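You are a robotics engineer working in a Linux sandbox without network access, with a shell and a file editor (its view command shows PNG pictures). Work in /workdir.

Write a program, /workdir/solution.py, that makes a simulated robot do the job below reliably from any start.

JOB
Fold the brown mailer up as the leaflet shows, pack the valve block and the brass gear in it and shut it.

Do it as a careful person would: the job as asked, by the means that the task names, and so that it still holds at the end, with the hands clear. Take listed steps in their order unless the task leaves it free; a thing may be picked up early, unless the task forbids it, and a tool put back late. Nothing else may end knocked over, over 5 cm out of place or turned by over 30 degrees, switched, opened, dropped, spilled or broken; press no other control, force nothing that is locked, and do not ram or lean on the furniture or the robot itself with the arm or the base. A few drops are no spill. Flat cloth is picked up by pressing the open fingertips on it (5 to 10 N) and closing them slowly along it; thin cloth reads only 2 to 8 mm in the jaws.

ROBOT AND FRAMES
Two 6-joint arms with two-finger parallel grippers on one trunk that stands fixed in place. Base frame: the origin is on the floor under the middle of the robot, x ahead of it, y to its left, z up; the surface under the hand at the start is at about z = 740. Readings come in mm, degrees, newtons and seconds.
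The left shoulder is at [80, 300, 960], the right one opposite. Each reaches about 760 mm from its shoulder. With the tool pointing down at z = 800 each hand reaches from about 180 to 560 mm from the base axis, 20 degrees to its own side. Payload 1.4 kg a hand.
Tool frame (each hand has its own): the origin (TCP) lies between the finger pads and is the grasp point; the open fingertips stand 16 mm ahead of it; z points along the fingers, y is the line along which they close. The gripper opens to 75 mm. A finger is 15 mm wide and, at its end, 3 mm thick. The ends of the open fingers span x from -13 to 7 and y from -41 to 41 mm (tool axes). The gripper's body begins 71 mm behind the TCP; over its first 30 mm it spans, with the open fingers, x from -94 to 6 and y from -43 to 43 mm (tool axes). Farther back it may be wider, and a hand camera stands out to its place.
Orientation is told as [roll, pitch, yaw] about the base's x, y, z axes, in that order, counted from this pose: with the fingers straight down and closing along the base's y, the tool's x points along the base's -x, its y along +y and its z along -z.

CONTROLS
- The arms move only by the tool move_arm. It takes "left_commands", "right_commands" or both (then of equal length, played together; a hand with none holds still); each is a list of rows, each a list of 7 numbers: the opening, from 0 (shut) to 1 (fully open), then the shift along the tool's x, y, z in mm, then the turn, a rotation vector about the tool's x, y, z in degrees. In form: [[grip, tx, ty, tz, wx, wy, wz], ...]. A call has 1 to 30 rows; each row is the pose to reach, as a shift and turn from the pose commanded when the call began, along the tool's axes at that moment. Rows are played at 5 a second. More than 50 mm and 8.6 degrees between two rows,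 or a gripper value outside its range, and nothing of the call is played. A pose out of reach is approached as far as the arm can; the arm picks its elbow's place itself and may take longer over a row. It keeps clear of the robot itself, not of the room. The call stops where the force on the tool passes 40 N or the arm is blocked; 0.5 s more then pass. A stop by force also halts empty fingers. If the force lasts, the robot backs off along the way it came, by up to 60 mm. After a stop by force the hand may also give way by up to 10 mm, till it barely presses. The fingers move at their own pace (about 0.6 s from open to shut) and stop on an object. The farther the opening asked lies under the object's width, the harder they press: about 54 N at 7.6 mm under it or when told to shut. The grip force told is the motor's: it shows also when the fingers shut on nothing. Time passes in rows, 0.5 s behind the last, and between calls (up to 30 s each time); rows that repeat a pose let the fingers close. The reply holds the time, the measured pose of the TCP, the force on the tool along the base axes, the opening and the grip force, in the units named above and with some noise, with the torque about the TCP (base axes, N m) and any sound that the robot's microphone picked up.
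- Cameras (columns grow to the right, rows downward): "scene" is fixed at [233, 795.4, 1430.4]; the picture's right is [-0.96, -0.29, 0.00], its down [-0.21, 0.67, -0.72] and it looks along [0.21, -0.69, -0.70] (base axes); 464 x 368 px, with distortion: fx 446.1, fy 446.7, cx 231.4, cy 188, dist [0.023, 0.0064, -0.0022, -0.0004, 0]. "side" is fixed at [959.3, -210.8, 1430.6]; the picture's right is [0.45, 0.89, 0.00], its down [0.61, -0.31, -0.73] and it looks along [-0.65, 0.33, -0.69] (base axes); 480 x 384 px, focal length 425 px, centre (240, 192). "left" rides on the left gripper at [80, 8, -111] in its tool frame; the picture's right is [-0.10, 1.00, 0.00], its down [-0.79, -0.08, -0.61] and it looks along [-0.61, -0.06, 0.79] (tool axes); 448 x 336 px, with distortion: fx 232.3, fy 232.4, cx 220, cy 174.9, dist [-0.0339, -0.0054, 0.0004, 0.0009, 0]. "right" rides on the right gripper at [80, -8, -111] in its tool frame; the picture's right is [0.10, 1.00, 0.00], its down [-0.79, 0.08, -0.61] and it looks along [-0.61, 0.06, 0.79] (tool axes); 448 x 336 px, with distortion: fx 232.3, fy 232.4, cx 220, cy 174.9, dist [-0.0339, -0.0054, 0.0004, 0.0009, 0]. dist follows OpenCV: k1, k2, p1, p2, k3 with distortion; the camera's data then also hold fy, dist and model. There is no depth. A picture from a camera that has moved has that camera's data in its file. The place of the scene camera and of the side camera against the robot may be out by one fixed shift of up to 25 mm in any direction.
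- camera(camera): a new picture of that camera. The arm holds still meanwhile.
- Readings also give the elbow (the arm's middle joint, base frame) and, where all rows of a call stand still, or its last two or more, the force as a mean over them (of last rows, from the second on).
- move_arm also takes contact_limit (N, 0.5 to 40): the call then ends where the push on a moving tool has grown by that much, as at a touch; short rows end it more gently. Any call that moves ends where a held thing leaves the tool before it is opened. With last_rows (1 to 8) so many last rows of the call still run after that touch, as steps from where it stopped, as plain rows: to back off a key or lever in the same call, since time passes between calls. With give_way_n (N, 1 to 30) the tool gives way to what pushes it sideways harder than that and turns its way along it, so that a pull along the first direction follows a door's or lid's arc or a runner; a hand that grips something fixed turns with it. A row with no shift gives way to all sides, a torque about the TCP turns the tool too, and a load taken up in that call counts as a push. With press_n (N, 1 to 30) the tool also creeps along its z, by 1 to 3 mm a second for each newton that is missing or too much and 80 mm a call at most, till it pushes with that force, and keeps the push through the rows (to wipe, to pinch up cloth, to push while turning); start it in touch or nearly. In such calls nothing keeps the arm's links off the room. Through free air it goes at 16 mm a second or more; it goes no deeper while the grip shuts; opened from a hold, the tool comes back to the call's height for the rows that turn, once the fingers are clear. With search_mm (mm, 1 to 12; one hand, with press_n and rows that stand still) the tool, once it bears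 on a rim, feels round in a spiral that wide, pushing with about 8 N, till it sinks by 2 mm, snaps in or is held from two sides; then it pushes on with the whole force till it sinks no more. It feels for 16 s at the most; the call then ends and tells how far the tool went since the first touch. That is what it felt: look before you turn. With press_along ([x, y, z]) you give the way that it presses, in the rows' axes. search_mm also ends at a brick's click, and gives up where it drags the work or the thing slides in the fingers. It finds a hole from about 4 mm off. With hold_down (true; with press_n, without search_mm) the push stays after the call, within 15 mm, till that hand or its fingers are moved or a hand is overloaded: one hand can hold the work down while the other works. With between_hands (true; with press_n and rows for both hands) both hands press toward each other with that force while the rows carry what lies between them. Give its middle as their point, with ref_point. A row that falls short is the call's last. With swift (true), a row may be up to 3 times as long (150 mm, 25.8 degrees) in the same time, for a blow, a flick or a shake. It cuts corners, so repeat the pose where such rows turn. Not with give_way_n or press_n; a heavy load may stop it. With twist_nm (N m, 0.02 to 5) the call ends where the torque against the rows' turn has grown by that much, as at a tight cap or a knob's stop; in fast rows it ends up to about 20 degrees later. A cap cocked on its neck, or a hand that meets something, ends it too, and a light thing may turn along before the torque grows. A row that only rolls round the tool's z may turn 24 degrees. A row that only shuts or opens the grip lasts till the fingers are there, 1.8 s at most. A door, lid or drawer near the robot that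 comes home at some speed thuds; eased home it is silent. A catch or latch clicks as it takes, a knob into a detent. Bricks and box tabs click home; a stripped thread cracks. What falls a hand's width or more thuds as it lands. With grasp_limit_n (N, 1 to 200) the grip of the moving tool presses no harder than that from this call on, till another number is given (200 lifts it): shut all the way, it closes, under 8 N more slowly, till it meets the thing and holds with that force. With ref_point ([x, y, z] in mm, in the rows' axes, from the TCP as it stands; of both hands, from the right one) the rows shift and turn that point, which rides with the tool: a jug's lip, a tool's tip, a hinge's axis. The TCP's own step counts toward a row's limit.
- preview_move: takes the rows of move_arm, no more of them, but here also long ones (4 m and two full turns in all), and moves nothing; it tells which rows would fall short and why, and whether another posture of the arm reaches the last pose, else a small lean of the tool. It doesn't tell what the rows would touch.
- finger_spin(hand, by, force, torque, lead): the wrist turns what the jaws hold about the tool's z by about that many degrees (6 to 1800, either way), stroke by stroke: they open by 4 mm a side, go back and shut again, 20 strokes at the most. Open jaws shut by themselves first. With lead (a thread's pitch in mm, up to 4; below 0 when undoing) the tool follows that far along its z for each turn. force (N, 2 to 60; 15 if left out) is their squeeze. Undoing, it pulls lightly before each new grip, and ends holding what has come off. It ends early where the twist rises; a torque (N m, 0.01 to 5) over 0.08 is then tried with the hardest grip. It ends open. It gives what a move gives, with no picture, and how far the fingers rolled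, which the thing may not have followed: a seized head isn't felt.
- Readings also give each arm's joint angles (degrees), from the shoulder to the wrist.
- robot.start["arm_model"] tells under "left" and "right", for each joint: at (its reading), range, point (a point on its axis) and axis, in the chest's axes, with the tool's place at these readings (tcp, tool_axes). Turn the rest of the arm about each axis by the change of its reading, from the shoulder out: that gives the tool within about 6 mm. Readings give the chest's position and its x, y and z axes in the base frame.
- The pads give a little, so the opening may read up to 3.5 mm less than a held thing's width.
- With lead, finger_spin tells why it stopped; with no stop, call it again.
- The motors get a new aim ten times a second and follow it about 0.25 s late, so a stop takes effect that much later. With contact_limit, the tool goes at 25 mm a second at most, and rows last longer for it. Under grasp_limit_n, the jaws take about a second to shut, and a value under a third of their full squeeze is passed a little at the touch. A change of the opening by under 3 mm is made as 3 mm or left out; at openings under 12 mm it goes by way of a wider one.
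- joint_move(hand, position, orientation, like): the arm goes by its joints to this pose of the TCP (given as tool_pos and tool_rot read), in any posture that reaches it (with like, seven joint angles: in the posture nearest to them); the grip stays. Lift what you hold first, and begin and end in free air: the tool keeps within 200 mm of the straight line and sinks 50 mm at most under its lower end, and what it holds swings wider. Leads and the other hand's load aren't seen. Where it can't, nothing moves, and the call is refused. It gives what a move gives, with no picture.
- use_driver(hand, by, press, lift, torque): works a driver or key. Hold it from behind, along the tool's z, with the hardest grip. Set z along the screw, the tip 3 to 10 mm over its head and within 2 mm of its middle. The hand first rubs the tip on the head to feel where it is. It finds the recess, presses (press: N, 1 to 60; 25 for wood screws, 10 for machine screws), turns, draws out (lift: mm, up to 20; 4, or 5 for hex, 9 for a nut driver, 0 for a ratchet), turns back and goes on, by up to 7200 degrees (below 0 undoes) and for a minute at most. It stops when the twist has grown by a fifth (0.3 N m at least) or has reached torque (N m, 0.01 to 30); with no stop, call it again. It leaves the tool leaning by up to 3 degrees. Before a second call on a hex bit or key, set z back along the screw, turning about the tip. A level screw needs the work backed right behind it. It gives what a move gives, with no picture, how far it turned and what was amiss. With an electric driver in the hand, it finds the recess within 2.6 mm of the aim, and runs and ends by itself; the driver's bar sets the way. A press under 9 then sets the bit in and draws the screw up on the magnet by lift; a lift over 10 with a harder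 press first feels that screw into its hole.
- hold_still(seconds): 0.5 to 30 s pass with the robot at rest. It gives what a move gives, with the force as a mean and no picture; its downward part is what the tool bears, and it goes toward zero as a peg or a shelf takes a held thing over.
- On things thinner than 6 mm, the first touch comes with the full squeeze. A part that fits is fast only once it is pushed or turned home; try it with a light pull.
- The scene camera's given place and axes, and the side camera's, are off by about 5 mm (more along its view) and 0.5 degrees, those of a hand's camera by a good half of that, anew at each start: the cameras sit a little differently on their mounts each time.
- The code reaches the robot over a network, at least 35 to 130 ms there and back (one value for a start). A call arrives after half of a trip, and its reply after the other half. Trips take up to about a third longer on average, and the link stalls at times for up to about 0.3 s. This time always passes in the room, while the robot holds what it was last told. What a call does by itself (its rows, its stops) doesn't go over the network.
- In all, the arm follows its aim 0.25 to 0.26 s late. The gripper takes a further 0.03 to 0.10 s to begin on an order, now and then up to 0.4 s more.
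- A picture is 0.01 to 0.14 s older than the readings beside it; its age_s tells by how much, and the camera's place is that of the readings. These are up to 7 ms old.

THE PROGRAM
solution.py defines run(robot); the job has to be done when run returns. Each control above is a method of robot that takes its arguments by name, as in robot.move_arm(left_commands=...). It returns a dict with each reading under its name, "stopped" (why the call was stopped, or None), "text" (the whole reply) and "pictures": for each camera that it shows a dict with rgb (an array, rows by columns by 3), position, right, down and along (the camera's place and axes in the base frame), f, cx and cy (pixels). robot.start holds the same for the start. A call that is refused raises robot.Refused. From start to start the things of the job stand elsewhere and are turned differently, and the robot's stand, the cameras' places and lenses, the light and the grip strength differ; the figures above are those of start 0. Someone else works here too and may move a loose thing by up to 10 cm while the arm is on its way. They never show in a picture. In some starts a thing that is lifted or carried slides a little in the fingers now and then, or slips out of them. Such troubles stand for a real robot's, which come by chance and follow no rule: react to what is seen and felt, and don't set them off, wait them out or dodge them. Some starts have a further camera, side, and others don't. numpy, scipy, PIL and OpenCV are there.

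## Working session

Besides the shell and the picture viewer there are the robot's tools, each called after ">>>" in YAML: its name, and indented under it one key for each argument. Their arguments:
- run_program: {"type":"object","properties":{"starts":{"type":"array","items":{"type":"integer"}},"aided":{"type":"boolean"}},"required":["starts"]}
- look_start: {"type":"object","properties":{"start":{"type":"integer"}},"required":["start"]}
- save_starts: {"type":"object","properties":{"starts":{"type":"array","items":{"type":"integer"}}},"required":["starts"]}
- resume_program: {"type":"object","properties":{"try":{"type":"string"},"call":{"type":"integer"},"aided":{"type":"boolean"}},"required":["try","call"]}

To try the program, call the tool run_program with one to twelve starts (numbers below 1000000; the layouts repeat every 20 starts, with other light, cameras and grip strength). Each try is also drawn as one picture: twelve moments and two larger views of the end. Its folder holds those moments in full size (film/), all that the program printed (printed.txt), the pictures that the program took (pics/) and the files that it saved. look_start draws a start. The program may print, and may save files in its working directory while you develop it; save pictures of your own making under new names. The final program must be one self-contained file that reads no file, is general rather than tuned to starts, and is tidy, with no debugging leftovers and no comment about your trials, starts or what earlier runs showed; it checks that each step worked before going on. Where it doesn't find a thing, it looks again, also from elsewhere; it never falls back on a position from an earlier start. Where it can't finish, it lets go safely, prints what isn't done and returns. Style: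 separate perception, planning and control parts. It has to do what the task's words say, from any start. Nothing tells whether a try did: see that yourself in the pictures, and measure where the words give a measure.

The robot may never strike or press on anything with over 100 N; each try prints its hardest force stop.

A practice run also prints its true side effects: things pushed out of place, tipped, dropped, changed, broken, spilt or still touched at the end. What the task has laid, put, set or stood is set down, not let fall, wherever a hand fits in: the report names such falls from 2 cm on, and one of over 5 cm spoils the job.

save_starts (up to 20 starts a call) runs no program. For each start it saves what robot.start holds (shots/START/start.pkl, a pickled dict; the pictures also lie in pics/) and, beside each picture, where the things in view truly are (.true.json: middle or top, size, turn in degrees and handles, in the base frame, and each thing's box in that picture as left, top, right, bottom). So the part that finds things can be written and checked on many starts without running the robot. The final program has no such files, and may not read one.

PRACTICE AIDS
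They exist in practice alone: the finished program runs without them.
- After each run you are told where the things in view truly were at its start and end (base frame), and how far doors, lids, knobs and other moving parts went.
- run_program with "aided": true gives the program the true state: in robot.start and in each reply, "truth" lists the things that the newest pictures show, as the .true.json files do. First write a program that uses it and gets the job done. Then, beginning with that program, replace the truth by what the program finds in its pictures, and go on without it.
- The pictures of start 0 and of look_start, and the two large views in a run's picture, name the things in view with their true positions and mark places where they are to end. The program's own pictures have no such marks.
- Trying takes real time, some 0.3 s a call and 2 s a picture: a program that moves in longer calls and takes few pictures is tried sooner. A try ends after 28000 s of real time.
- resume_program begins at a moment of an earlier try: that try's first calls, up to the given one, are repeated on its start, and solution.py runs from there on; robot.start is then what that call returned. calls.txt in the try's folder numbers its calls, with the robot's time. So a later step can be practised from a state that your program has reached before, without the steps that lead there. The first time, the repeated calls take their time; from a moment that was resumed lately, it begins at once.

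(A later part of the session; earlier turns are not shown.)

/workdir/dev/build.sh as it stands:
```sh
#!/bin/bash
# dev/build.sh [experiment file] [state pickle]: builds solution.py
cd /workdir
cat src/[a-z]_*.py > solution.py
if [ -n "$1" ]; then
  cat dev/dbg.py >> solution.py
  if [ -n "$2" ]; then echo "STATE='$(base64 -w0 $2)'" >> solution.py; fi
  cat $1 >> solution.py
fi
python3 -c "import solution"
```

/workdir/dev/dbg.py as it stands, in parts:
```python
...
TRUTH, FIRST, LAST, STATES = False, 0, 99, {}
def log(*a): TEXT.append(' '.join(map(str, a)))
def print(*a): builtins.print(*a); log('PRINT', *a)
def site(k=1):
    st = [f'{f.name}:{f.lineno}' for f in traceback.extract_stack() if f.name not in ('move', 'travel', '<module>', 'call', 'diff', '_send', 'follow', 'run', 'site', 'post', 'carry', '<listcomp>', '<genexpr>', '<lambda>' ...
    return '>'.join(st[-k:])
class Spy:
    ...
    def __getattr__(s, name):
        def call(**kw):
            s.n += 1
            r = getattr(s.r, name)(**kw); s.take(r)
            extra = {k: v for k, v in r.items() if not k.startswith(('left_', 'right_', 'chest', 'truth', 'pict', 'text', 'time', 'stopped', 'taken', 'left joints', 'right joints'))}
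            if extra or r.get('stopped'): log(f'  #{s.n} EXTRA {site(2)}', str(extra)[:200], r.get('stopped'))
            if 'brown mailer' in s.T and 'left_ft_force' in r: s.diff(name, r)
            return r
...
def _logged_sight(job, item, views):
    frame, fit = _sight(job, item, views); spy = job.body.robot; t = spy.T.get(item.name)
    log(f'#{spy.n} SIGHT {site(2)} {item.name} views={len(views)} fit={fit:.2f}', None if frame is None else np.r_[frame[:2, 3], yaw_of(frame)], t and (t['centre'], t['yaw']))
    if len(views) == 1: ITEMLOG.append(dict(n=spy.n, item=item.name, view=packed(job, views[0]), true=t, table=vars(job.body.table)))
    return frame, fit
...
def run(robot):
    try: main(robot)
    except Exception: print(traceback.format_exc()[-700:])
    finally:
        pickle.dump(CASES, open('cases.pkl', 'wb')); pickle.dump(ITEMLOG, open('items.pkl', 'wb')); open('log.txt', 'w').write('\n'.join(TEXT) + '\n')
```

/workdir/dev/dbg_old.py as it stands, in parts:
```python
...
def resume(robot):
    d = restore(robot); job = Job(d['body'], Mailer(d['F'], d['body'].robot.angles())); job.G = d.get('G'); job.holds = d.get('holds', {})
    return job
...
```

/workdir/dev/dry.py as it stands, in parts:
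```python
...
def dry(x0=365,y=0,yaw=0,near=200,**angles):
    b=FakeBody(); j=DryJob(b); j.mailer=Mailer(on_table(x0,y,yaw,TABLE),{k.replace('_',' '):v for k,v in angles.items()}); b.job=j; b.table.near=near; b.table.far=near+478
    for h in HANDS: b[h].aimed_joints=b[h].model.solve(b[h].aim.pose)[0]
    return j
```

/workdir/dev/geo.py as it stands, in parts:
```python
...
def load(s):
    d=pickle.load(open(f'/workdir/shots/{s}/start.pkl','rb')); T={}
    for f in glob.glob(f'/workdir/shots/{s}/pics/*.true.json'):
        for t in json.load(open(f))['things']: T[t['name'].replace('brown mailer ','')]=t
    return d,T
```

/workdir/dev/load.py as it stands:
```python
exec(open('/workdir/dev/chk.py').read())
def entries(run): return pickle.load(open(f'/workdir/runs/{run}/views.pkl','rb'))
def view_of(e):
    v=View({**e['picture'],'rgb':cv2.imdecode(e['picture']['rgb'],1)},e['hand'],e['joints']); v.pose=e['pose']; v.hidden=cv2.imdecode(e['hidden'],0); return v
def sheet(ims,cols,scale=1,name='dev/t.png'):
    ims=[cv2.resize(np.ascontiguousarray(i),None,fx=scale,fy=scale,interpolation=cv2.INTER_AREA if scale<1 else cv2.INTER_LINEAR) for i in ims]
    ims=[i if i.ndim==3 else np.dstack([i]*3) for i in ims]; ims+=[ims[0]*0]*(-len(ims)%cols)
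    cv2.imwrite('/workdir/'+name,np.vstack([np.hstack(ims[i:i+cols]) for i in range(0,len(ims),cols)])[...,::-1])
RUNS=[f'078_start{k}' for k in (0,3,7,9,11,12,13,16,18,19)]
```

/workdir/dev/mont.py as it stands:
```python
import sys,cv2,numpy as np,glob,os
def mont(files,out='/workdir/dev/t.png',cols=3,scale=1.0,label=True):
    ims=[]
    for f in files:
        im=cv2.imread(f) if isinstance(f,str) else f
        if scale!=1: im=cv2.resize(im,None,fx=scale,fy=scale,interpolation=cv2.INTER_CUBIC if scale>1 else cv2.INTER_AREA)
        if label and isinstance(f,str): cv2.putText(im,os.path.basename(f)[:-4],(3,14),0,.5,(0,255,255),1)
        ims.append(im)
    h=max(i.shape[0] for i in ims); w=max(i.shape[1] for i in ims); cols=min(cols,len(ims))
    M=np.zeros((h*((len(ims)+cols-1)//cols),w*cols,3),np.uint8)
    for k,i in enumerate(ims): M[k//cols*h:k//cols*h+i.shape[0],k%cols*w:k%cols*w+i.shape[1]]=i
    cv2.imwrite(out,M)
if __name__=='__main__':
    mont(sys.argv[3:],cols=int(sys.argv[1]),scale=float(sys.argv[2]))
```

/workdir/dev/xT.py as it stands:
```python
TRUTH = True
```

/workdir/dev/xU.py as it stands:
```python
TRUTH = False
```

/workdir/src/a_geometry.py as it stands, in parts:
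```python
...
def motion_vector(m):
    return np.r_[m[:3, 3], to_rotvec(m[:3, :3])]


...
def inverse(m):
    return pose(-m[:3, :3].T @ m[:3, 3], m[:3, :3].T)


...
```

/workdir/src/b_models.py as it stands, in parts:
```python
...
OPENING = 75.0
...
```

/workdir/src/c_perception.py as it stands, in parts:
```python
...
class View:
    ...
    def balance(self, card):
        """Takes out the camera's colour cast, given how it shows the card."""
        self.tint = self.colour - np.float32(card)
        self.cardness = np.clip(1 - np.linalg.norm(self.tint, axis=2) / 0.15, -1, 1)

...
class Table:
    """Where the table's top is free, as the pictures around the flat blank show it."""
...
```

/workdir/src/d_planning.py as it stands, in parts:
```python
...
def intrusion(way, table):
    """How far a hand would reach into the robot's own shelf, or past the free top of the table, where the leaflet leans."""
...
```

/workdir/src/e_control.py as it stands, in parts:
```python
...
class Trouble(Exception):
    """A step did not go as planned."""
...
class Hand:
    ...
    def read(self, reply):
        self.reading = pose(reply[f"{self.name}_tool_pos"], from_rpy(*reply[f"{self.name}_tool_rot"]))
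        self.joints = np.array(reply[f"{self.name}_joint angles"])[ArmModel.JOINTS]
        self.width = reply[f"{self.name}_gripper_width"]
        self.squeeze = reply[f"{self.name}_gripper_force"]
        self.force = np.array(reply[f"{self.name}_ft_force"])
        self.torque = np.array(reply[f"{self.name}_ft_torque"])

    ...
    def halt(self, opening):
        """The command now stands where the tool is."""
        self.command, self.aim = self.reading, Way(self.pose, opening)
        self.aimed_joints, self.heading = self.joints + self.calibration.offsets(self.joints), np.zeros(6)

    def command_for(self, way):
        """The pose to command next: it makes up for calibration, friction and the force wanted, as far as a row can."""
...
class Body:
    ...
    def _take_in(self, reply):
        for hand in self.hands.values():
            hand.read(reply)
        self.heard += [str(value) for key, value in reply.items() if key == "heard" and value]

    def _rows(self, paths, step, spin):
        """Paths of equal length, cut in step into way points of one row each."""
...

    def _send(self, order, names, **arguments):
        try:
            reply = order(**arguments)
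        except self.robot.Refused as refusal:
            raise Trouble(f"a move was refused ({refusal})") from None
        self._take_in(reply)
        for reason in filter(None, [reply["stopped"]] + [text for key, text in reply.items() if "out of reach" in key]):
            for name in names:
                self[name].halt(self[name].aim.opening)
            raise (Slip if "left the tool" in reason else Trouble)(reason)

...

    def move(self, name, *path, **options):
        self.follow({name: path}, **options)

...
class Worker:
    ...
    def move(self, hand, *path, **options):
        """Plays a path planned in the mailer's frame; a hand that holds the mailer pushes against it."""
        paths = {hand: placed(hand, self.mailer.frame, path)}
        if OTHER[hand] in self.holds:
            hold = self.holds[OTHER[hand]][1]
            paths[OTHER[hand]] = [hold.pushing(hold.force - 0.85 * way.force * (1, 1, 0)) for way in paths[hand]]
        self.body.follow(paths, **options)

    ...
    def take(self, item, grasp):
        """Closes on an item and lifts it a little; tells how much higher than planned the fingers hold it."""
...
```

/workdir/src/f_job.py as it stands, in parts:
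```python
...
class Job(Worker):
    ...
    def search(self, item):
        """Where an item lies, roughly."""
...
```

```bash
cd /workdir && python3 - <<'EOF'
p='src/e_control.py'; s=open(p).read()
old=s[s.index("    def _send(self"):s.index("    def move(self, name, *path")]
new='''    def _play(self, rows, **options):
        """One call of the robot."""
        origins = {name: self[name].command for name in rows[0]}
        for name, origin in origins.items():
            hand, options[f"{name}_commands"] = self[name], []
            for row in rows:
                hand.command = hand.command_for(row[name])
                grip = float(np.clip(row[name].opening / OPENING, 0, 1))
                options[f"{name}_commands"].append([grip] + motion_vector(inverse(origin) @ hand.command).tolist())
        try:
            reply = self.robot.move_arm(**options)
        except self.robot.Refused as refusal:
            for name, origin in origins.items():
                self[name].halt(self[name].aim.opening)
                self[name].command = origin
            raise Trouble(f"a move was refused ({refusal})") from None
        self._take_in(reply)
        for reason in filter(None, [reply["stopped"]] + [text for key, text in reply.items() if "out of reach" in key]):
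            for name in origins:
                self[name].halt(self[name].aim.opening)
            raise (Slip if "left the tool" in reason else Trouble)(reason)

    def follow(self, paths, step=10.0, spin=5.0, carrying=False, **options):
        """Plays a path for each hand named; step and spin limit the mm and degrees of a row."""
        rows = self._rows(paths, step, spin)
        for name in paths:
            if max(intrusion(row[name], self.table) for row in rows) > max(intrusion(self[name].aim, self.table), 0) + 1:
                raise Trouble("there is no room for the hand")
        while rows:
            played = 30
            try:
                self._play(rows[:played], **options)
            except Slip as slip:
                if carrying:
                    raise
                row = re.search(r"row (\\d+)", str(slip))
                played = min(int(row[1]) if row else played, len(rows) - 1, played - 1)
                rows[played:] = self._rows({name: [row[name] for row in rows[played:]] for name in paths}, step, spin)
            rows = rows[played:]

'''
s=s.replace(old,new); open(p,'w').write(s)
p='dev/dbg.py'; s=open(p).read()
s=s.replace("'_send'","'_play'").replace("""            s.n += 1
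            r = getattr(s.r, name)(**kw); s.take(r)""","""            r = getattr(s.r, name)(**kw); s.n += 1; s.take(r)""").replace("SIGHT {site(2)}","SIGHT {site(2).split('>')[0]}")
open(p,'w').write(s)
EOF
dev/build.sh dev/xT.py
```

```text
(no output)
```

>>> run_program:
  starts: [17,11,13]
  aided: true

```text
start 17: the program ran to its end; ended at 1224 s after 672 calls; force stops 0; side effects: none; picture: runs/080_start17/film.png
truly, at the start (base frame, mm): brown mailer middle [379.0, 4.0, 741.0], turned -98.0 degrees; valve block middle [484.0, 325.0, 748.0], turned -75.0 degrees; brown mailer inside top [383.0, 3.0, 743.0], turned -98.0 degrees; brass gear middle [558.0, -288.0, 748.0], turned 89.0 degrees; brown mailer right inner wall middle [351.0, -194.0, 741.0], turned to 0.0 degrees (shut 90.0, open 0.0); brown mailer left inner wall middle [406.0, 201.0, 741.0], turned to 0.0 degrees (shut 90.0, open 0.0); brown mailer right wall top middle [356.0, -160.0, 741.0], turned to 0.0 degrees (shut 90.0, open 0.0); brown mailer left wall top middle [402.0, 167.0, 741.0], turned to 0.0 degrees (shut 90.0, open 0.0); brown mailer right outer wall middle [360.0, -125.0, 741.0], turned to -0.0 degrees (shut 90.0, open 0.0); brown mailer right front ear middle [276.0, -103.0, 741.0], turned to -0.0 degrees (shut 90.0, open 0.0); brown mailer left front ear middle [310.0, 135.0, 741.0], turned to -0.0 degrees (shut 90.0, open 0.0)
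truly, at the end (base frame, mm): brown mailer middle [369.0, 11.0, 741.0], turned -90.0 degrees; valve block middle [428.0, 396.0, 748.0], turned 0.0 degrees; brown mailer inside top [373.0, 11.0, 743.0], turned -90.0 degrees; brass gear middle [358.0, -400.0, 748.0], turned 73.0 degrees; brown mailer left lid wing middle [426.0, 121.0, 860.0], turned to -1.4 degrees (shut 90.0, open 0.0); brown mailer left wall top middle [369.0, 106.0, 805.0], turned to 87.4 degrees (shut 90.0, open 0.0); brown mailer right lid wing middle [425.0, -100.0, 860.0], turned to -1.4 degrees (shut 90.0, open 0.0); brown mailer left front ear middle [338.0, 106.0, 771.0], turned to 89.5 degrees (shut 90.0, open 0.0); brown mailer left outer wall middle [369.0, 109.0, 773.0], turned to 89.6 degrees (shut 90.0, open 0.0); brown mailer right wall top middle [368.0, -84.0, 805.0], turned to 89.9 degrees (shut 90.0, open 0.0); brown mailer left inner wall middle [369.0, 102.0, 774.0], turned to 91.9 degrees (shut 90.0, open 0.0); brown mailer left back ear middle [400.0, 106.0, 771.0], turned to 89.5 degrees (shut 90.0, open 0.0); brown mailer right front ear middle [337.0, -84.0, 771.0], turned to 89.5 degrees (shut 90.0, open 0.0); brown mailer right outer wall middle [368.0, -88.0, 773.0], turned to 89.6 degrees (shut 90.0, open 0.0); brown mailer right inner wall middle [368.0, -81.0, 774.0], turned to 89.5 degrees (shut 90.0, open 0.0); brown mailer right back ear middle [400.0, -84.0, 771.0], turned to 89.5 degrees (shut 90.0, open 0.0)
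truly, parts that move: brown mailer right inner wall turns from 90 (shut) to 0 (open) degrees: 0 at the start, 0 to 107.5 on the way, 89.5 at the end; brown mailer left inner wall turns from 90 (shut) to 0 (open) degrees: 0 at the start, 0 to 107.6 on the way, 91.9 at the end; brown mailer right wall top turns from 90 (shut) to 0 (open) degrees: 0 at the start, 0 to 96.7 on the way, 89.9 at the end; brown mailer left wall top turns from 90 (shut) to 0 (open) degrees: 0 at the start, 0 to 88.7 on the way, 87.4 at the end; brown mailer right outer wall turns from 90 (shut) to 0 (open) degrees: -0 at the start, -0.1 to 90.4 on the way, 89.6 at the end; brown mailer right front ear turns from 90 (shut) to 0 (open) degrees: -0 at the start, -75.1 to 172 on the way, 89.5 at the end; brown mailer left front ear turns from 90 (shut) to 0 (open) degrees: -0 at the start, -75.1 to 172 on the way, 89.5 at the end; brown mailer left outer wall turns from 90 (shut) to 0 (open) degrees: -0 at the start, -0 to 90.4 on the way, 89.6 at the end
setting the valve block aside: stopped in row 11 (left hand): the held thing left the tool; the commanded pose is now the measured one
packing the brass gear: the brass gear is not in the fingers
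packing the brass gear: there is no room for the hand
packing the brass gear: there is no room for the hand
packing the brass gear: there is no room for the hand
packing the brass gear: the brass gear is not where it was
packing the brass gear: there is no room for the hand
STOPPED 10 packing the brass gear
368.6 10.8 y-0.2 t0

start 11: the program ran to its end; ended at 399 s after 210 calls; force stops 0; side effects: none; picture: runs/080_start11/film.png
truly, at the start (base frame, mm): brown mailer middle [317.0, 17.0, 741.0], turned -108.0 degrees; valve block middle [514.0, 364.0, 748.0], turned 73.0 degrees; brown mailer inside top [321.0, 16.0, 743.0], turned -108.0 degrees; brass gear middle [395.0, -353.0, 748.0], turned 103.0 degrees; brown mailer right back ear middle [363.0, -123.0, 741.0], turned to 0.0 degrees (shut 90.0, open 0.0); brown mailer right lid wing middle [450.0, -141.0, 741.0], turned to 0.0 degrees (shut 90.0, open 0.0); brown mailer right wall top middle [267.0, -140.0, 741.0], turned to 0.0 degrees (shut 90.0, open 0.0); brown mailer right outer wall middle [278.0, -107.0, 741.0], turned to -0.0 degrees (shut 90.0, open 0.0); brown mailer right inner wall middle [257.0, -172.0, 741.0], turned to 0.0 degrees (shut 90.0, open 0.0); brown mailer back wall middle [401.0, -10.0, 741.0], turned to -0.0 degrees (shut 90.0, open 0.0); brown mailer lid middle [483.0, -36.0, 741.0], turned to -0.0 degrees (shut 90.0, open 0.0); brown mailer right front ear middle [198.0, -71.0, 741.0], turned to -0.0 degrees (shut 90.0, open 0.0); brown mailer tuck flap middle [562.0, -61.0, 741.0], turned to -0.0 degrees (shut 90.0, open 0.0); brown mailer front wall middle [234.0, 44.0, 741.0], turned to 0.0 degrees (shut 90.0, open 0.0); brown mailer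 left back ear middle [436.0, 105.0, 741.0], turned to 0.0 degrees (shut 90.0, open 0.0); brown mailer left lid wing middle [517.0, 69.0, 741.0], turned to 0.0 degrees (shut 90.0, open 0.0)
truly, at the end (base frame, mm): brown mailer middle [340.0, 1.0, 741.0], turned -95.0 degrees; valve block middle [431.0, 394.0, 748.0], turned 0.0 degrees; brown mailer inside top [344.0, 1.0, 743.0], turned -95.0 degrees; brass gear middle [426.0, -395.0, 748.0], turned 88.0 degrees; brown mailer right inner wall middle [322.0, -197.0, 742.0], turned to -0.0 degrees (shut 90.0, open 0.0); brown mailer left inner wall middle [358.0, 199.0, 742.0], turned to -0.0 degrees (shut 90.0, open 0.0); brown mailer right wall top middle [325.0, -163.0, 742.0], turned to 0.2 degrees (shut 90.0, open 0.0); brown mailer left wall top middle [355.0, 165.0, 742.0], turned to 0.2 degrees (shut 90.0, open 0.0); brown mailer right outer wall middle [328.0, -128.0, 742.0], turned to 0.0 degrees (shut 90.0, open 0.0); brown mailer left outer wall middle [352.0, 131.0, 742.0], turned to 0.0 degrees (shut 90.0, open 0.0); brown mailer left front ear middle [265.0, 129.0, 742.0], turned to 0.0 degrees (shut 90.0, open 0.0); brown mailer right back ear middle [413.0, -126.0, 753.0], turned to 0.0 degrees (shut 90.0, open 0.0); brown mailer right front ear middle [243.0, -110.0, 742.0], turned to 0.0 degrees (shut 90.0, open 0.0); brown mailer left back ear middle [430.0, 110.0, 764.0], turned to 27.8 degrees (shut 90.0, open 0.0); brown mailer right lid wing middle [495.0, -124.0, 788.0], turned to 0.0 degrees (shut 90.0, open 0.0); brown mailer left lid wing middle [515.0, 96.0, 788.0], turned to 0.0 degrees (shut 90.0, open 0.0)
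truly, parts that move: brown mailer right back ear turns from 90 (shut) to 0 (open) degrees: 0 at the start, 0 to 0 on the way, 0 at the end; brown mailer right lid wing turns from 90 (shut) to 0 (open) degrees: 0 at the start, 0 to 0 on the way, 0 at the end; brown mailer right wall top turns from 90 (shut) to 0 (open) degrees: 0 at the start, 0 to 0.2 on the way, 0.2 at the end; brown mailer right outer wall turns from 90 (shut) to 0 (open) degrees: -0 at the start, -0 to -0 on the way, 0 at the end; brown mailer right inner wall turns from 90 (shut) to 0 (open) degrees: 0 at the start, 0 to 0 on the way, -0 at the end; brown mailer back wall turns from 90 (shut) to 0 (open) degrees: -0 at the start, -0 to 62.1 on the way, 23.3 at the end; brown mailer lid turns from 90 (shut) to 0 (open) degrees: -0 at the start, -0.3 to -0 on the way, -0.3 at the end; brown mailer right front ear turns from 90 (shut) to 0 (open) degrees: -0 at the start, -0 to -0 on the way, 0 at the end
raising the back wall: there is no room for the hand
raising the back wall: there is no room for the hand
raising the back wall: there is no room for the hand
raising the back wall: there is no room for the hand
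raising the back wall: there is no room for the hand
raising the back wall: there is no room for the hand
STOPPED 2 raising the back wall
340.0 1.0 y-5.2 t0 B=23? lbe=28

start 13: the program ran to its end; ended at 743 s after 396 calls; force stops 0; side effects: none; picture: runs/080_start13/film.png
truly, at the start (base frame, mm): brown mailer middle [271.0, 70.0, 741.0], turned -63.0 degrees; valve block middle [439.0, 318.0, 748.0], turned 10.0 degrees; brown mailer inside top [274.0, 72.0, 743.0], turned -63.0 degrees; brass gear middle [524.0, -304.0, 748.0], turned -5.0 degrees; brown mailer left inner wall middle [181.0, 248.0, 741.0], turned to 0.0 degrees (shut 90.0, open 0.0); brown mailer left wall top middle [197.0, 217.0, 741.0], turned to 0.0 degrees (shut 90.0, open 0.0); brown mailer left back ear middle [294.0, 216.0, 741.0], turned to 0.0 degrees (shut 90.0, open 0.0); brown mailer left lid wing middle [377.0, 247.0, 741.0], turned to 0.0 degrees (shut 90.0, open 0.0); brown mailer left outer wall middle [212.0, 186.0, 741.0], turned to -0.0 degrees (shut 90.0, open 0.0); brown mailer right inner wall middle [360.0, -108.0, 741.0], turned to 0.0 degrees (shut 90.0, open 0.0); brown mailer left front ear middle [139.0, 138.0, 741.0], turned to -0.0 degrees (shut 90.0, open 0.0)
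truly, at the end (base frame, mm): brown mailer middle [359.0, 5.0, 742.0], turned -89.0 degrees; valve block middle [431.0, 397.0, 748.0], turned 0.0 degrees; brown mailer inside top [363.0, 6.0, 743.0], turned -89.0 degrees; brass gear middle [426.0, -395.0, 748.0], turned -20.0 degrees; brown mailer left inner wall middle [354.0, 205.0, 742.0], turned to 0.0 degrees (shut 90.0, open 0.0); brown mailer right inner wall middle [364.0, -194.0, 742.0], turned to -0.0 degrees (shut 90.0, open 0.0); brown mailer left wall top middle [355.0, 170.0, 742.0], turned to 0.3 degrees (shut 90.0, open 0.0); brown mailer right wall top middle [363.0, -159.0, 742.0], turned to 0.5 degrees (shut 90.0, open 0.0); brown mailer left front ear middle [285.0, 119.0, 772.0], turned to -37.1 degrees (shut 90.0, open 0.0); brown mailer right front ear middle [291.0, -111.0, 772.0], turned to -37.1 degrees (shut 90.0, open 0.0); brown mailer left outer wall middle [356.0, 135.0, 742.0], turned to 0.0 degrees (shut 90.0, open 0.0); brown mailer right outer wall middle [363.0, -124.0, 742.0], turned to -0.0 degrees (shut 90.0, open 0.0); brown mailer left back ear middle [432.0, 125.0, 767.0], turned to 27.5 degrees (shut 90.0, open 0.0); brown mailer right back ear middle [444.0, -112.0, 758.0], turned to 0.0 degrees (shut 90.0, open 0.0); brown mailer left lid wing middle [513.0, 120.0, 805.0], turned to 0.0 degrees (shut 90.0, open 0.0); brown mailer right lid wing middle [518.0, -101.0, 805.0], turned to 0.0 degrees (shut 90.0, open 0.0)
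truly, parts that move: brown mailer left inner wall turns from 90 (shut) to 0 (open) degrees: 0 at the start, 0 to 0 on the way, 0 at the end; brown mailer left wall top turns from 90 (shut) to 0 (open) degrees: 0 at the start, 0 to 0.3 on the way, 0.3 at the end; brown mailer left back ear turns from 90 (shut) to 0 (open) degrees: 0 at the start, 0 to 59 on the way, 27.5 at the end; brown mailer left lid wing turns from 90 (shut) to 0 (open) degrees: 0 at the start, 0 to 0 on the way, 0 at the end; brown mailer left outer wall turns from 90 (shut) to 0 (open) degrees: -0 at the start, -0 to -0 on the way, 0 at the end; brown mailer right inner wall turns from 90 (shut) to 0 (open) degrees: 0 at the start, 0 to 0 on the way, -0 at the end; brown mailer left front ear turns from 90 (shut) to 0 (open) degrees: -0 at the start, -75.9 to -0 on the way, -37.1 at the end; brown mailer lid turns from 90 (shut) to 0 (open) degrees: -0 at the start, -0.3 to 8 on the way, -0.3 at the end
raising the back wall: there is no room for the hand
raising the back wall: there is no room for the hand
raising the back wall: there is no room for the hand
raising the back wall: there is no room for the hand
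raising the back wall: there is no room for the hand
STOPPED 4 raising the back wall
359.4 5.4 y1.5 t0 F=92? B=32? lfe=-37 lbe=28 rfe=-37
```

```bash
cd /workdir && cat runs/080_start17/log.txt | grep -v '^  ~' | cut -c1-230 | head -80
```

```text
=== 0 finding the mailer call 0 t=0
survey err [-0.3 -0.2 -0.1] 224.0 690.0 (-566.0, 630.0)
=== 1 making room call 43 t=70
#43 SIGHT search:1704 valve block views=20 fit=0.98 [484.6 325.6 -75.5] ([484.0, 325.0, 748.0], -75.0)
#45 SIGHT approach:1723 valve block views=1 fit=0.95 [482.6 325.1 -75. ] ([484.0, 325.0, 748.0], -75.0)
  #50 EXTRA set_aside:1740>put_aside:1523 {} stopped in row 11 (left hand): the held thing left the tool; the commanded pose is now the measured one
PRINT setting the valve block aside: stopped in row 11 (left hand): the held thing left the tool; the commanded pose is now the measured one
#54 SIGHT search:1704 valve block views=0 fit=0.00 None ([449.0, 357.0, 748.0], -39.0)
#61 SIGHT search:1704 valve block views=4 fit=0.98 [448.9 358.8 -39. ] ([449.0, 357.0, 748.0], -39.0)
#63 SIGHT approach:1723 valve block views=1 fit=0.98 [448.5 356.3 -39.6] ([449.0, 357.0, 748.0], -39.0)
#72 SIGHT search:1704 valve block views=0 fit=0.00 None ([428.0, 396.0, 748.0], 0.0)
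#79 SIGHT search:1704 valve block views=4 fit=0.93 [428.1 397.6   0.3] ([428.0, 396.0, 748.0], 0.0)
#79 SIGHT search:1704 brass gear views=20 fit=0.78 [ 560.6 -293.3  -60.6] ([558.0, -288.0, 748.0], 89.0)
#81 SIGHT approach:1723 brass gear views=1 fit=0.86 [ 561.1 -289.4   27.4] ([558.0, -288.0, 748.0], 89.0)
#90 SIGHT search:1704 brass gear views=0 fit=0.00 None ([424.0, -396.0, 748.0], 73.0)
#97 SIGHT search:1704 brass gear views=4 fit=0.80 [ 426.5 -398.6   71.9] ([424.0, -396.0, 748.0], 73.0)
=== 2 back wall call 97 t=144
#110 t=167 SEE0 351.0 2.2 y-3.5 t0  | err [-0.5 -0.1  0.2]  a=0.72 1s
#123 t=190 SEE1 348.8 2.0 y-3.0 t0  | err [-1.  -0.1  0.2]  a=0.65 1s
#138 t=223 SEE2 352.2 5.0 y-3.0 t0 lbe=26 | err [-0.7  1.4  0.1]  a=0.69 3s
#154 t=250 SEE3 350.8 4.8 y-2.4 t0 lbe=26 | err [-1.   0.1  0.1]  a=0.69 1s
#167 t=272 SEE4 348.8 4.0 y-1.8 t0 lbe=26 | err [-0.7  0.   0.1]  a=0.67 1s
#182 t=311 SEE5 354.8 8.0 y-3.9 t0 B=27 lbe=28 | err [-1.   1.6  0.1]  a=0.58 5s
#198 t=338 SEE6 349.6 4.6 y-2.6 t0 B=27? lbe=28 | err [-0.7  0.  -0.1]  a=0.55 1s
#213 t=378 SEE7 352.8 8.0 y-3.0 t0 B=38 lbe=28 | err [-1.1  1.6  0. ]  a=0.61 3s
=== 3 front wall call 213 t=378
#229 t=406 SEE8 361.2 3.8 y-0.6 t0 B=36? lbe=28 | err [-0.6  0.1 -0. ]  a=0.59 1s
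#244 t=440 SEE9 344.4 11.4 y-1.5 t0 B=35 lbe=28 | err [-2.2  1.1 -0. ] L:-4/0 a=0.58 1s
#260 t=466 SEE10 365.2 3.8 y0.0 t0 B=34? lbe=28 | err [0.3 0.  0. ]  a=0.54 1s
#275 t=501 SEE11 364.8 4.8 y0.0 t0 F=41 B=34 lbe=28 | err [1.  1.8 0.3]  a=0.66 1s
#295 t=537 SEE12 364.6 6.2 y-0.3 t0 F=91 B=34 lfe=-36 lbe=28 rfe=-36 | err [-0.8  1.7  0. ]  a=0.68 4s
=== 4 back wall upright call 295 t=537
#314 t=590 SEE13 363.4 8.2 y-0.3 t0 F=91 B=57 lfe=-36 lbe=20? rfe=-36 rr=2 | err [-1.   2.1  0.2]  a=0.62 3s
=== 5 left ears call 314 t=590
#331 t=630 SEE14 363.4 8.6 y-0.3 t0 F=91 B=44 lfe=-36 lbe=81 rfe=-36 | err [-1.1  2.   0.1] L:6/1 a=0.68 3s
#344 t=661 SEE15 363.4 8.8 y-0.2 t0 F=80 B=44 lfe=90 lbe=81 rfe=-36 | err [-0.1  2.2  0.4]  a=0.64 3s
=== 6 right ears call 344 t=661
#361 t=702 SEE16 363.4 8.6 y-0.3 t0 F=80 B=43 lfe=90 lbe=81 rfe=-36 rbe=88 | err [ 0.6 -2.2 -0.2] lbe:86/81 a=0.57 3s
#374 t=733 SEE17 363.4 8.4 y-0.3 t0 F=72 B=43 lfe=90 lbe=81 rfe=90 rbe=88 | err [-0.3 -3.5 -0.1] rfe:96/90 rbe:93/88 a=0.60 3s
=== 7 front wall upright call 374 t=733
#385 t=756 SEE18 363.4 8.4 y-0.3 t0 F=91 B=43 lfe=90 lbe=81 rfe=90 rbe=88 | err [-0.4 -3.1  0.1]  a=0.63 2s
=== 8 left side call 385 t=756
#403 t=798 SEE19 364.4 8.2 y-0.2 t0 F=91 B=43 lfe=90 lbe=81 lo=14 lr=5? rfe=90 rbe=88 | err [-1.  3.  0.] rbe:93/88 a=0.69 3s
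  #425 EXTRA act:1879>seat_side:1485 {'heard': 'click, click'} None
#439 t=882 SEE20 364.8 8.8 y-0.6 t0 F=91? B=91? lfe=90 lbe=90 lo=90 lr=88 li=92 lw=-2 rfe=90 rbe=89 | err [ 0.  -0.3  0. ] lbe:81/90 lr:80/88 li:110/92 a=0.57 15s
=== 9 right side call 439 t=882
#454 t=920 SEE21 365.8 14.4 y0.1 t0 F=91 B=91 lfe=90 lbe=90 lo=90 lr=88 li=92 lw=-2 rfe=90 rbe=88 | err [ 0.3 -0.9  0.2] lr:81/88 li:88/92 rr:-10/1 a=0.64 3s
#467 t=953 SEE22 366.4 14.4 y0.3 t0 F=91 B=91 lfe=90 lbe=90 lo=90 lr=88 li=92 rfe=90 rbe=88 ro=10? rr=10? | err [ 0.2 -0.7  0. ] rr:2/10 a=0.61 3s
  #476 EXTRA act:1879>seat_side:1480 {'heard': 'click, click'} None
#495 t=1018 SEE23 367.8 12.0 y-0.2 t0  | err [0.7 1.2 0.1] lr:77/87 rfe:100/90 rbe:98/90 rr:104/90 a=0.57 14s
=== 10 gear call 495 t=1018
#495 SIGHT inside:1762 brass gear views=4 fit=0.76 [ 426.2 -392.7  -92.5] ([424.0, -396.0, 748.0], 73.0)
#497 SIGHT approach:1723 brass gear views=1 fit=0.84 [ 425.4 -395.5   22.6] ([424.0, -396.0, 748.0], 73.0)
PRINT packing the brass gear: the brass gear is not in the fingers
#513 t=1043 SEE24 368.2 11.4 y0.2 t0  | err [ 0.1  0.9 -0.3] lfe:82/90 lbe:83/90 lr:78/87 li:88/92 rfe:96/90 rr:96/90 ri:82/90 a=0.53 1s
#513 SIGHT inside:1762 brass gear views=4 fit=0.65 [ 354.5 -398.2  103.3] ([358.0, -400.0, 748.0], 73.0)
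#513 SIGHT search:1704 brass gear views=4 fit=0.65 [ 354.5 -398.2  103.3] ([358.0, -400.0, 748.0], 73.0)
#520 SIGHT search:1704 brass gear views=4 fit=0.56 [ 365.3 -401.8  -89.3] ([358.0, -400.0, 748.0], 73.0)
#533 SIGHT search:1704 brass gear views=8 fit=0.78 [ 357.7 -402.1   81.5] ([358.0, -400.0, 748.0], 73.0)
#535 SIGHT approach:1723 brass gear views=1 fit=0.85 [ 359.7 -399.5   25.9] ([358.0, -400.0, 748.0], 73.0)
PRINT packing the brass gear: there is no room for the hand
#548 t=1082 SEE25 368.6 10.8 y-0.2 t0  | err [-0.5  0.3  0.1] lfe:81/90 lbe:81/90 lr:79/87 a=0.58 1s
#548 SIGHT inside:1762 brass gear views=4 fit=0.66 [ 354.7 -399.9  100.1] ([358.0, -400.0, 748.0], 73.0)
#548 SIGHT search:1704 brass gear views=4 fit=0.66 [ 354.7 -399.9  100.1] ([358.0, -400.0, 748.0], 73.0)
#555 SIGHT search:1704 brass gear views=4 fit=0.57 [ 364.2 -401.9  -85.8] ([358.0, -400.0, 748.0], 73.0)
#568 SIGHT search:1704 brass gear views=8 fit=0.77 [ 357.5 -402.    84.7] ([358.0, -400.0, 748.0], 73.0)
#570 SIGHT approach:1723 brass gear views=1 fit=0.84 [ 360.2 -399.4   26.1] ([358.0, -400.0, 748.0], 73.0)
PRINT packing the brass gear: there is no room for the hand
#583 t=1122 SEE26 368.6 10.8 y-0.2 t0  | err [-0.4  0.6  0.1] lfe:81/90 lbe:81/90 lr:81/87 li:88/92 a=0.55 1s
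#583 SIGHT inside:1762 brass gear views=4 fit=0.62 [ 356.8 -401.   103.1] ([358.0, -400.0, 748.0], 73.0)
#583 SIGHT search:1704 brass gear views=4 fit=0.62 [ 356.8 -401.   103.1] ([358.0, -400.0, 748.0], 73.0)
#590 SIGHT search:1704 brass gear views=4 fit=0.58 [ 364.  -402.   -85.6] ([358.0, -400.0, 748.0], 73.0)
#603 SIGHT search:1704 brass gear views=8 fit=0.77 [ 358.5 -402.2   84. ] ([358.0, -400.0, 748.0], 73.0)
#605 SIGHT approach:1723 brass gear views=1 fit=0.85 [ 360.1 -398.4   27. ] ([358.0, -400.0, 748.0], 73.0)
PRINT packing the brass gear: there is no room for the hand
#618 t=1162 SEE27 368.6 10.8 y-0.2 t0  | err [-0.3  0.5  0. ] lfe:80/90 lbe:82/90 lr:77/87 rr:83/90 a=0.51 1s
#618 SIGHT inside:1762 brass gear views=4 fit=0.72 [311.9  16.5 -86.7] ([358.0, -400.0, 748.0], 73.0)
#618 SIGHT search:1704 brass gear views=4 fit=0.72 [311.9  16.5 -86.7] ([358.0, -400.0, 748.0], 73.0)
#620 SIGHT approach:1723 brass gear views=1 fit=0.16 [ 372.2 -395.   -58.1] ([358.0, -400.0, 748.0], 73.0)
#622 SIGHT approach:1723 brass gear views=1 fit=0.00 None ([358.0, -400.0, 748.0], 73.0)
```

```bash
cd /workdir && ls shots/13 shots/13/pics; python3 dev/mont.py 2 1.6 shots/13/pics/*scene.png shots/11/pics/*scene.png shots/0/pics/*side.png shots/0/pics/*scene.png; python3 - <<'EOF'
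import json,glob
for s in (13,11,17,0):
    for f in glob.glob(f'/workdir/shots/{s}/pics/*scene.true.json'):
        d=json.load(open(f)); d=d if isinstance(d,list) else d.get('things',d)
        for t in d:
            if 'mailer' not in t['name']: print(s,t)
EOF
grep -A12 "=== 10" runs/080_start17/log.txt | cut -c1-200
```

```text
shots/13:
pics
start.pkl

shots/13/pics:
000_left.json
000_left.png
000_left.true.json
000_right.json
000_right.png
000_right.true.json
000_scene.json
000_scene.png
000_scene.true.json
000_side.json
000_side.png
000_side.true.json
13 {'name': 'valve block', 'centre': [439.0, 318.0, 748.0], 'size': [80.0, 36.0, 17.0], 'yaw': 10.0, 'tilt': 0, 'foot_top_z': [740.0, 757.0], 'box': [356, 268, 377, 305]}
13 {'name': 'brass gear', 'centre': [524.0, -304.0, 748.0], 'size': [48.0, 47.0, 16.0], 'yaw': -5.0, 'tilt': 0, 'foot_top_z': [740.0, 756.0], 'box': [88, 245, 110, 266]}
11 {'name': 'valve block', 'centre': [514.0, 364.0, 748.0], 'size': [80.0, 36.0, 17.0], 'yaw': 73.0, 'tilt': 0, 'foot_top_z': [740.0, 757.0], 'box': [361, 226, 398, 242]}
11 {'name': 'brass gear', 'centre': [395.0, -353.0, 748.0], 'size': [48.0, 47.0, 16.0], 'yaw': 103.0, 'tilt': 0, 'foot_top_z': [740.0, 756.0], 'box': [66, 267, 90, 288]}
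17 {'name': 'valve block', 'centre': [484.0, 325.0, 748.0], 'size': [80.0, 36.0, 17.0], 'yaw': -75.0, 'tilt': 0, 'foot_top_z': [740.0, 757.0], 'box': [298, 240, 333, 256]}
17 {'name': 'brass gear', 'centre': [558.0, -288.0, 748.0], 'size': [48.0, 47.0, 16.0], 'yaw': 89.0, 'tilt': 0, 'foot_top_z': [740.0, 756.0], 'box': [72, 226, 92, 243]}
0 {'name': 'valve block', 'centre': [412.0, 461.0, 748.0], 'size': [80.0, 36.0, 17.0], 'yaw': -143.0, 'tilt': 0, 'foot_top_z': [740.0, 757.0], 'box': [157, 321, 210, 360]}
0 {'name': 'brass gear', 'centre': [374.0, -187.0, 748.0], 'size': [48.0, 47.0, 16.0], 'yaw': -106.0, 'tilt': 0, 'foot_top_z': [740.0, 756.0], 'box': [281, 118, 299, 134]}
=== 10 gear call 495 t=1018
#495 SIGHT inside:1762 brass gear views=4 fit=0.76 [ 426.2 -392.7  -92.5] ([424.0, -396.0, 748.0], 73.0)
  ~496 approach:1722 F=4,2 w=0,75 y=11
#497 SIGHT approach:1723 brass gear views=1 fit=0.84 [ 425.4 -395.5   22.6] ([424.0, -396.0, 748.0], 73.0)
  ~498 take:1499 F=3,2 w=0,75 bgx=358 bgy=-400
PRINT packing the brass gear: the brass gear is not in the fingers
#513 t=1043 SEE24 368.2 11.4 y0.2 t0  | err [ 0.1  0.9 -0.3] lfe:82/90 lbe:83/90 lr:78/87 li:88/92 rfe:96/90 rr:96/90 ri:82/90 a=0.53 1s
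#513 SIGHT inside:1762 brass gear views=4 fit=0.65 [ 354.5 -398.2  103.3] ([358.0, -400.0, 748.0], 73.0)
#513 SIGHT search:1704 brass gear views=4 fit=0.65 [ 354.5 -398.2  103.3] ([358.0, -400.0, 748.0], 73.0)
#520 SIGHT search:1704 brass gear views=4 fit=0.56 [ 365.3 -401.8  -89.3] ([358.0, -400.0, 748.0], 73.0)
#533 SIGHT search:1704 brass gear views=8 fit=0.78 [ 357.7 -402.1   81.5] ([358.0, -400.0, 748.0], 73.0)
#535 SIGHT approach:1723 brass gear views=1 fit=0.85 [ 359.7 -399.5   25.9] ([358.0, -400.0, 748.0], 73.0)
PRINT packing the brass gear: there is no room for the hand
```

View /workdir/dev/t.png

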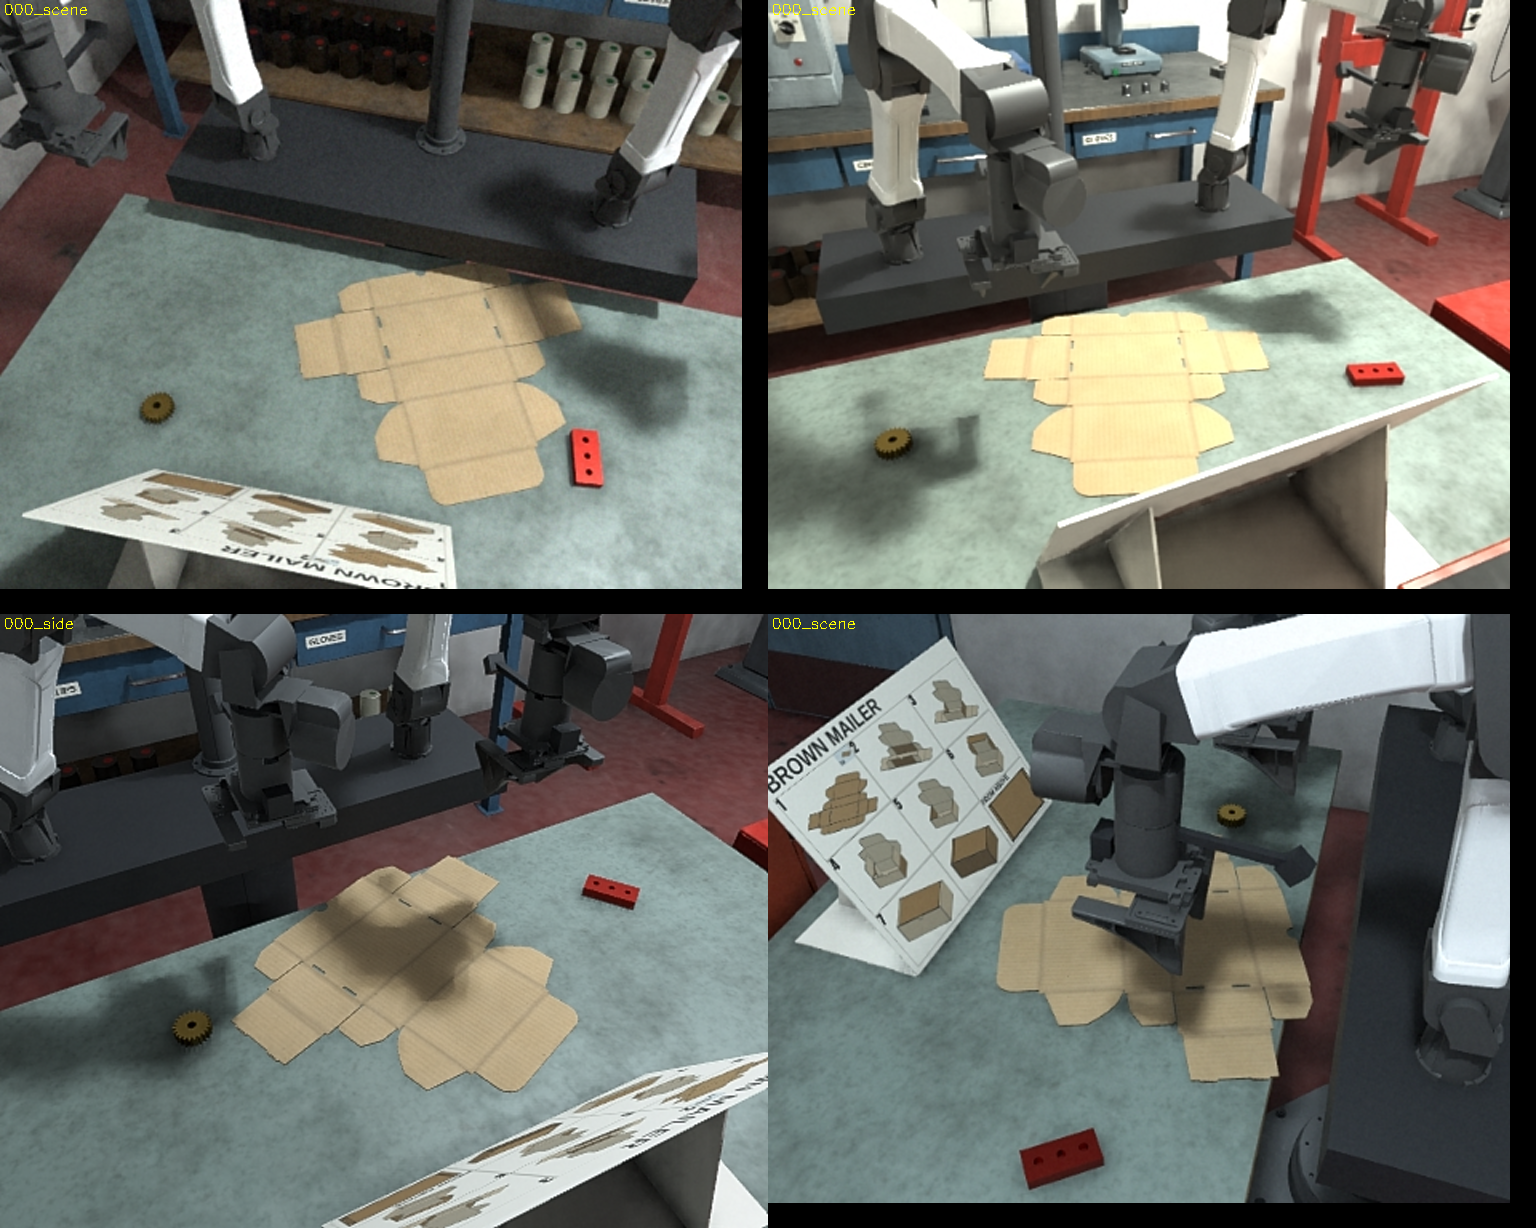

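```bash
cd /workdir && cat >> dev/load.py <<'EOF'

class _U(pickle.Unpickler):
    def find_class(s, m, n): return globals()[n] if m == 'sol' else super().find_class(m, n)
def state(run,k): return _U(open(f'/workdir/runs/{run}/s{k}.pkl','rb')).load()
def cases(run): return pickle.load(open(f'/workdir/runs/{run}/cases.pkl','rb'))
def cview(e):
    v=view_of(e); v.balance(e['colour']); return v
def table_of(d):
    t=Table.__new__(Table); vars(t).update(d); return t
EOF
python3 - <<'EOF'
exec(open('/workdir/dev/load.py').read())
for r,k in (('080_start13',4),('080_start11',2),('080_start17',10),('079_start19',1)):
    d=state(r,k); print(r,d['job'].body.table.near,d['job'].body.table.far,[v for n,v in d['T'].items() if 'mailer' not in v['name'] and n not in('valve block','brass gear')])
EOF
ls -la runs/080_start17/*.pkl | head -3; grep -v '^  ~' runs/080_start13/log.txt | grep -v SIGHT | cut -c1-200 | head -32
```

```text
080_start13 128.0 594.0 [{'name': 'leaflet', 'centre': [693.0, -51.0, 873.0], 'size': [420.0, 193.0, 265.0], 'yaw': -86.0, 'tilt': 0, 'foot_top_z': [740.0, 1005.0]}]
080_start11 176.0 642.0 []
080_start17 224.0 690.0 []
079_start19 272.0 680.0 []
-rw-r--r-- 1 agent agent 19636130 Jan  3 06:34 runs/080_start17/cases.pkl
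-rw-r--r-- 1 agent agent  2232496 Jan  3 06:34 runs/080_start17/items.pkl
-rw-r--r-- 1 agent agent    99712 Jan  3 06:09 runs/080_start17/s1.pkl
=== 0 finding the mailer call 0 t=0
survey err [ 0.1  0.  -0.2] 128.0 594.0 (-566.0, 626.0)
=== 1 making room call 43 t=71
=== 2 back wall call 79 t=122
#92 t=145 SEE0 255.7 21.1 y19.3 t0  | err [-0.2  0.4 -0.2]  a=0.66 1s
#105 t=167 SEE1 247.9 9.7 y19.7 t0  | err [-0.   0.1 -0. ]  a=0.64 1s
#118 t=190 SEE2 249.2 9.4 y19.1 t0  | err [-0.4 -0.2  0. ]  a=0.61 1s
#131 t=214 SEE3 265.4 7.0 y12.1 t0  | err [-0.3 -0.1  0. ]  a=0.63 1s
#144 t=235 SEE4 273.0 6.1 y8.8 t0  | err [-0.7 -0.2  0.1]  a=0.65 1s
#157 t=257 SEE5 278.0 4.6 y6.9 t0  | err [-0.6  0.3 -0.3]  a=0.68 1s
#172 t=290 SEE6 279.0 5.6 y6.5 t0 lbe=28 | err [-0.5  1.5 -0.1]  a=0.71 2s
PRINT raising the back wall: there is no room for the hand
#190 t=328 SEE7 282.0 9.4 y6.5 t0 lbe=28 | err [-0.3 -0.3 -0. ]  a=0.65 9s
PRINT raising the back wall: there is no room for the hand
#210 t=368 SEE8 285.0 13.0 y6.3 t0 lbe=28 | err [-0.8 -0.3  0. ]  a=0.67 5s
#225 t=405 SEE9 287.4 14.8 y5.5 t0 B=23 lbe=28 | err [ 0.   2.5 -0.2]  a=0.70 3s
#238 t=441 SEE10 287.6 14.8 y5.5 t0 B=37 lbe=28 | err [-0.3  1.9 -0.2]  a=0.73 2s
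=== 3 front wall call 238 t=441
#254 t=470 SEE11 350.6 5.1 y2.7 t0 B=33? lbe=28 | err [-1.2  0.1 -0.1]  a=0.62 1s
#267 t=492 SEE12 351.6 4.8 y2.4 t0 B=33? lbe=28 | err [-0.5 -0.4 -0.1]  a=0.60 1s
#280 t=514 SEE13 353.2 5.0 y2.3 t0 B=33? lbe=28 | err [-1.5 -0.6 -0.3]  a=0.58 1s
#295 t=549 SEE14 338.8 9.0 y1.8 t0 F=5 B=33 lbe=28 | err [-0.9  1.1 -0.2]  a=0.65 1s
#311 t=576 SEE15 359.8 4.2 y1.7 t0 F=5? B=33? lbe=28 | err [-0.7 -0.6 -0.4] L:5/-0 a=0.57 1s
#326 t=611 SEE16 359.6 4.6 y1.5 t0 F=47 B=33 lbe=28 | err [0.2 1.9 0.1] L:-5/-0 a=0.64 2s
#346 t=649 SEE17 359.4 4.8 y1.5 t0 F=92 B=32 lfe=-37 lbe=28 rfe=-37 | err [-0.9  1.5 -0.3] L:-5/-0 a=0.66 6s
=== 4 back wall upright call 346 t=649
PRINT raising the back wall: there is no room for the hand
#364 t=683 SEE18 359.4 5.4 y1.5 t0 F=92? B=32? lfe=-37 lbe=28 rfe=-37 | err [-1.1 -0.6 -0.2] L:5/-0 a=0.60 6s
PRINT raising the back wall: there is no room for the hand
#379 t=713 SEE19 359.4 5.4 y1.5 t0 F=92? B=32? lfe=-37 lbe=28 rfe=-37 | err [-1.1 -0.4 -0.2] L:5/-0 a=0.58 8s
PRINT raising the back wall: there is no room for the hand
#394 t=742 SEE20 359.4 5.4 y1.5 t0 F=92? B=32? lfe=-37 lbe=28 rfe=-37 | err [-1.3 -0.5 -0.2] L:4/-0 a=0.60 6s
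```

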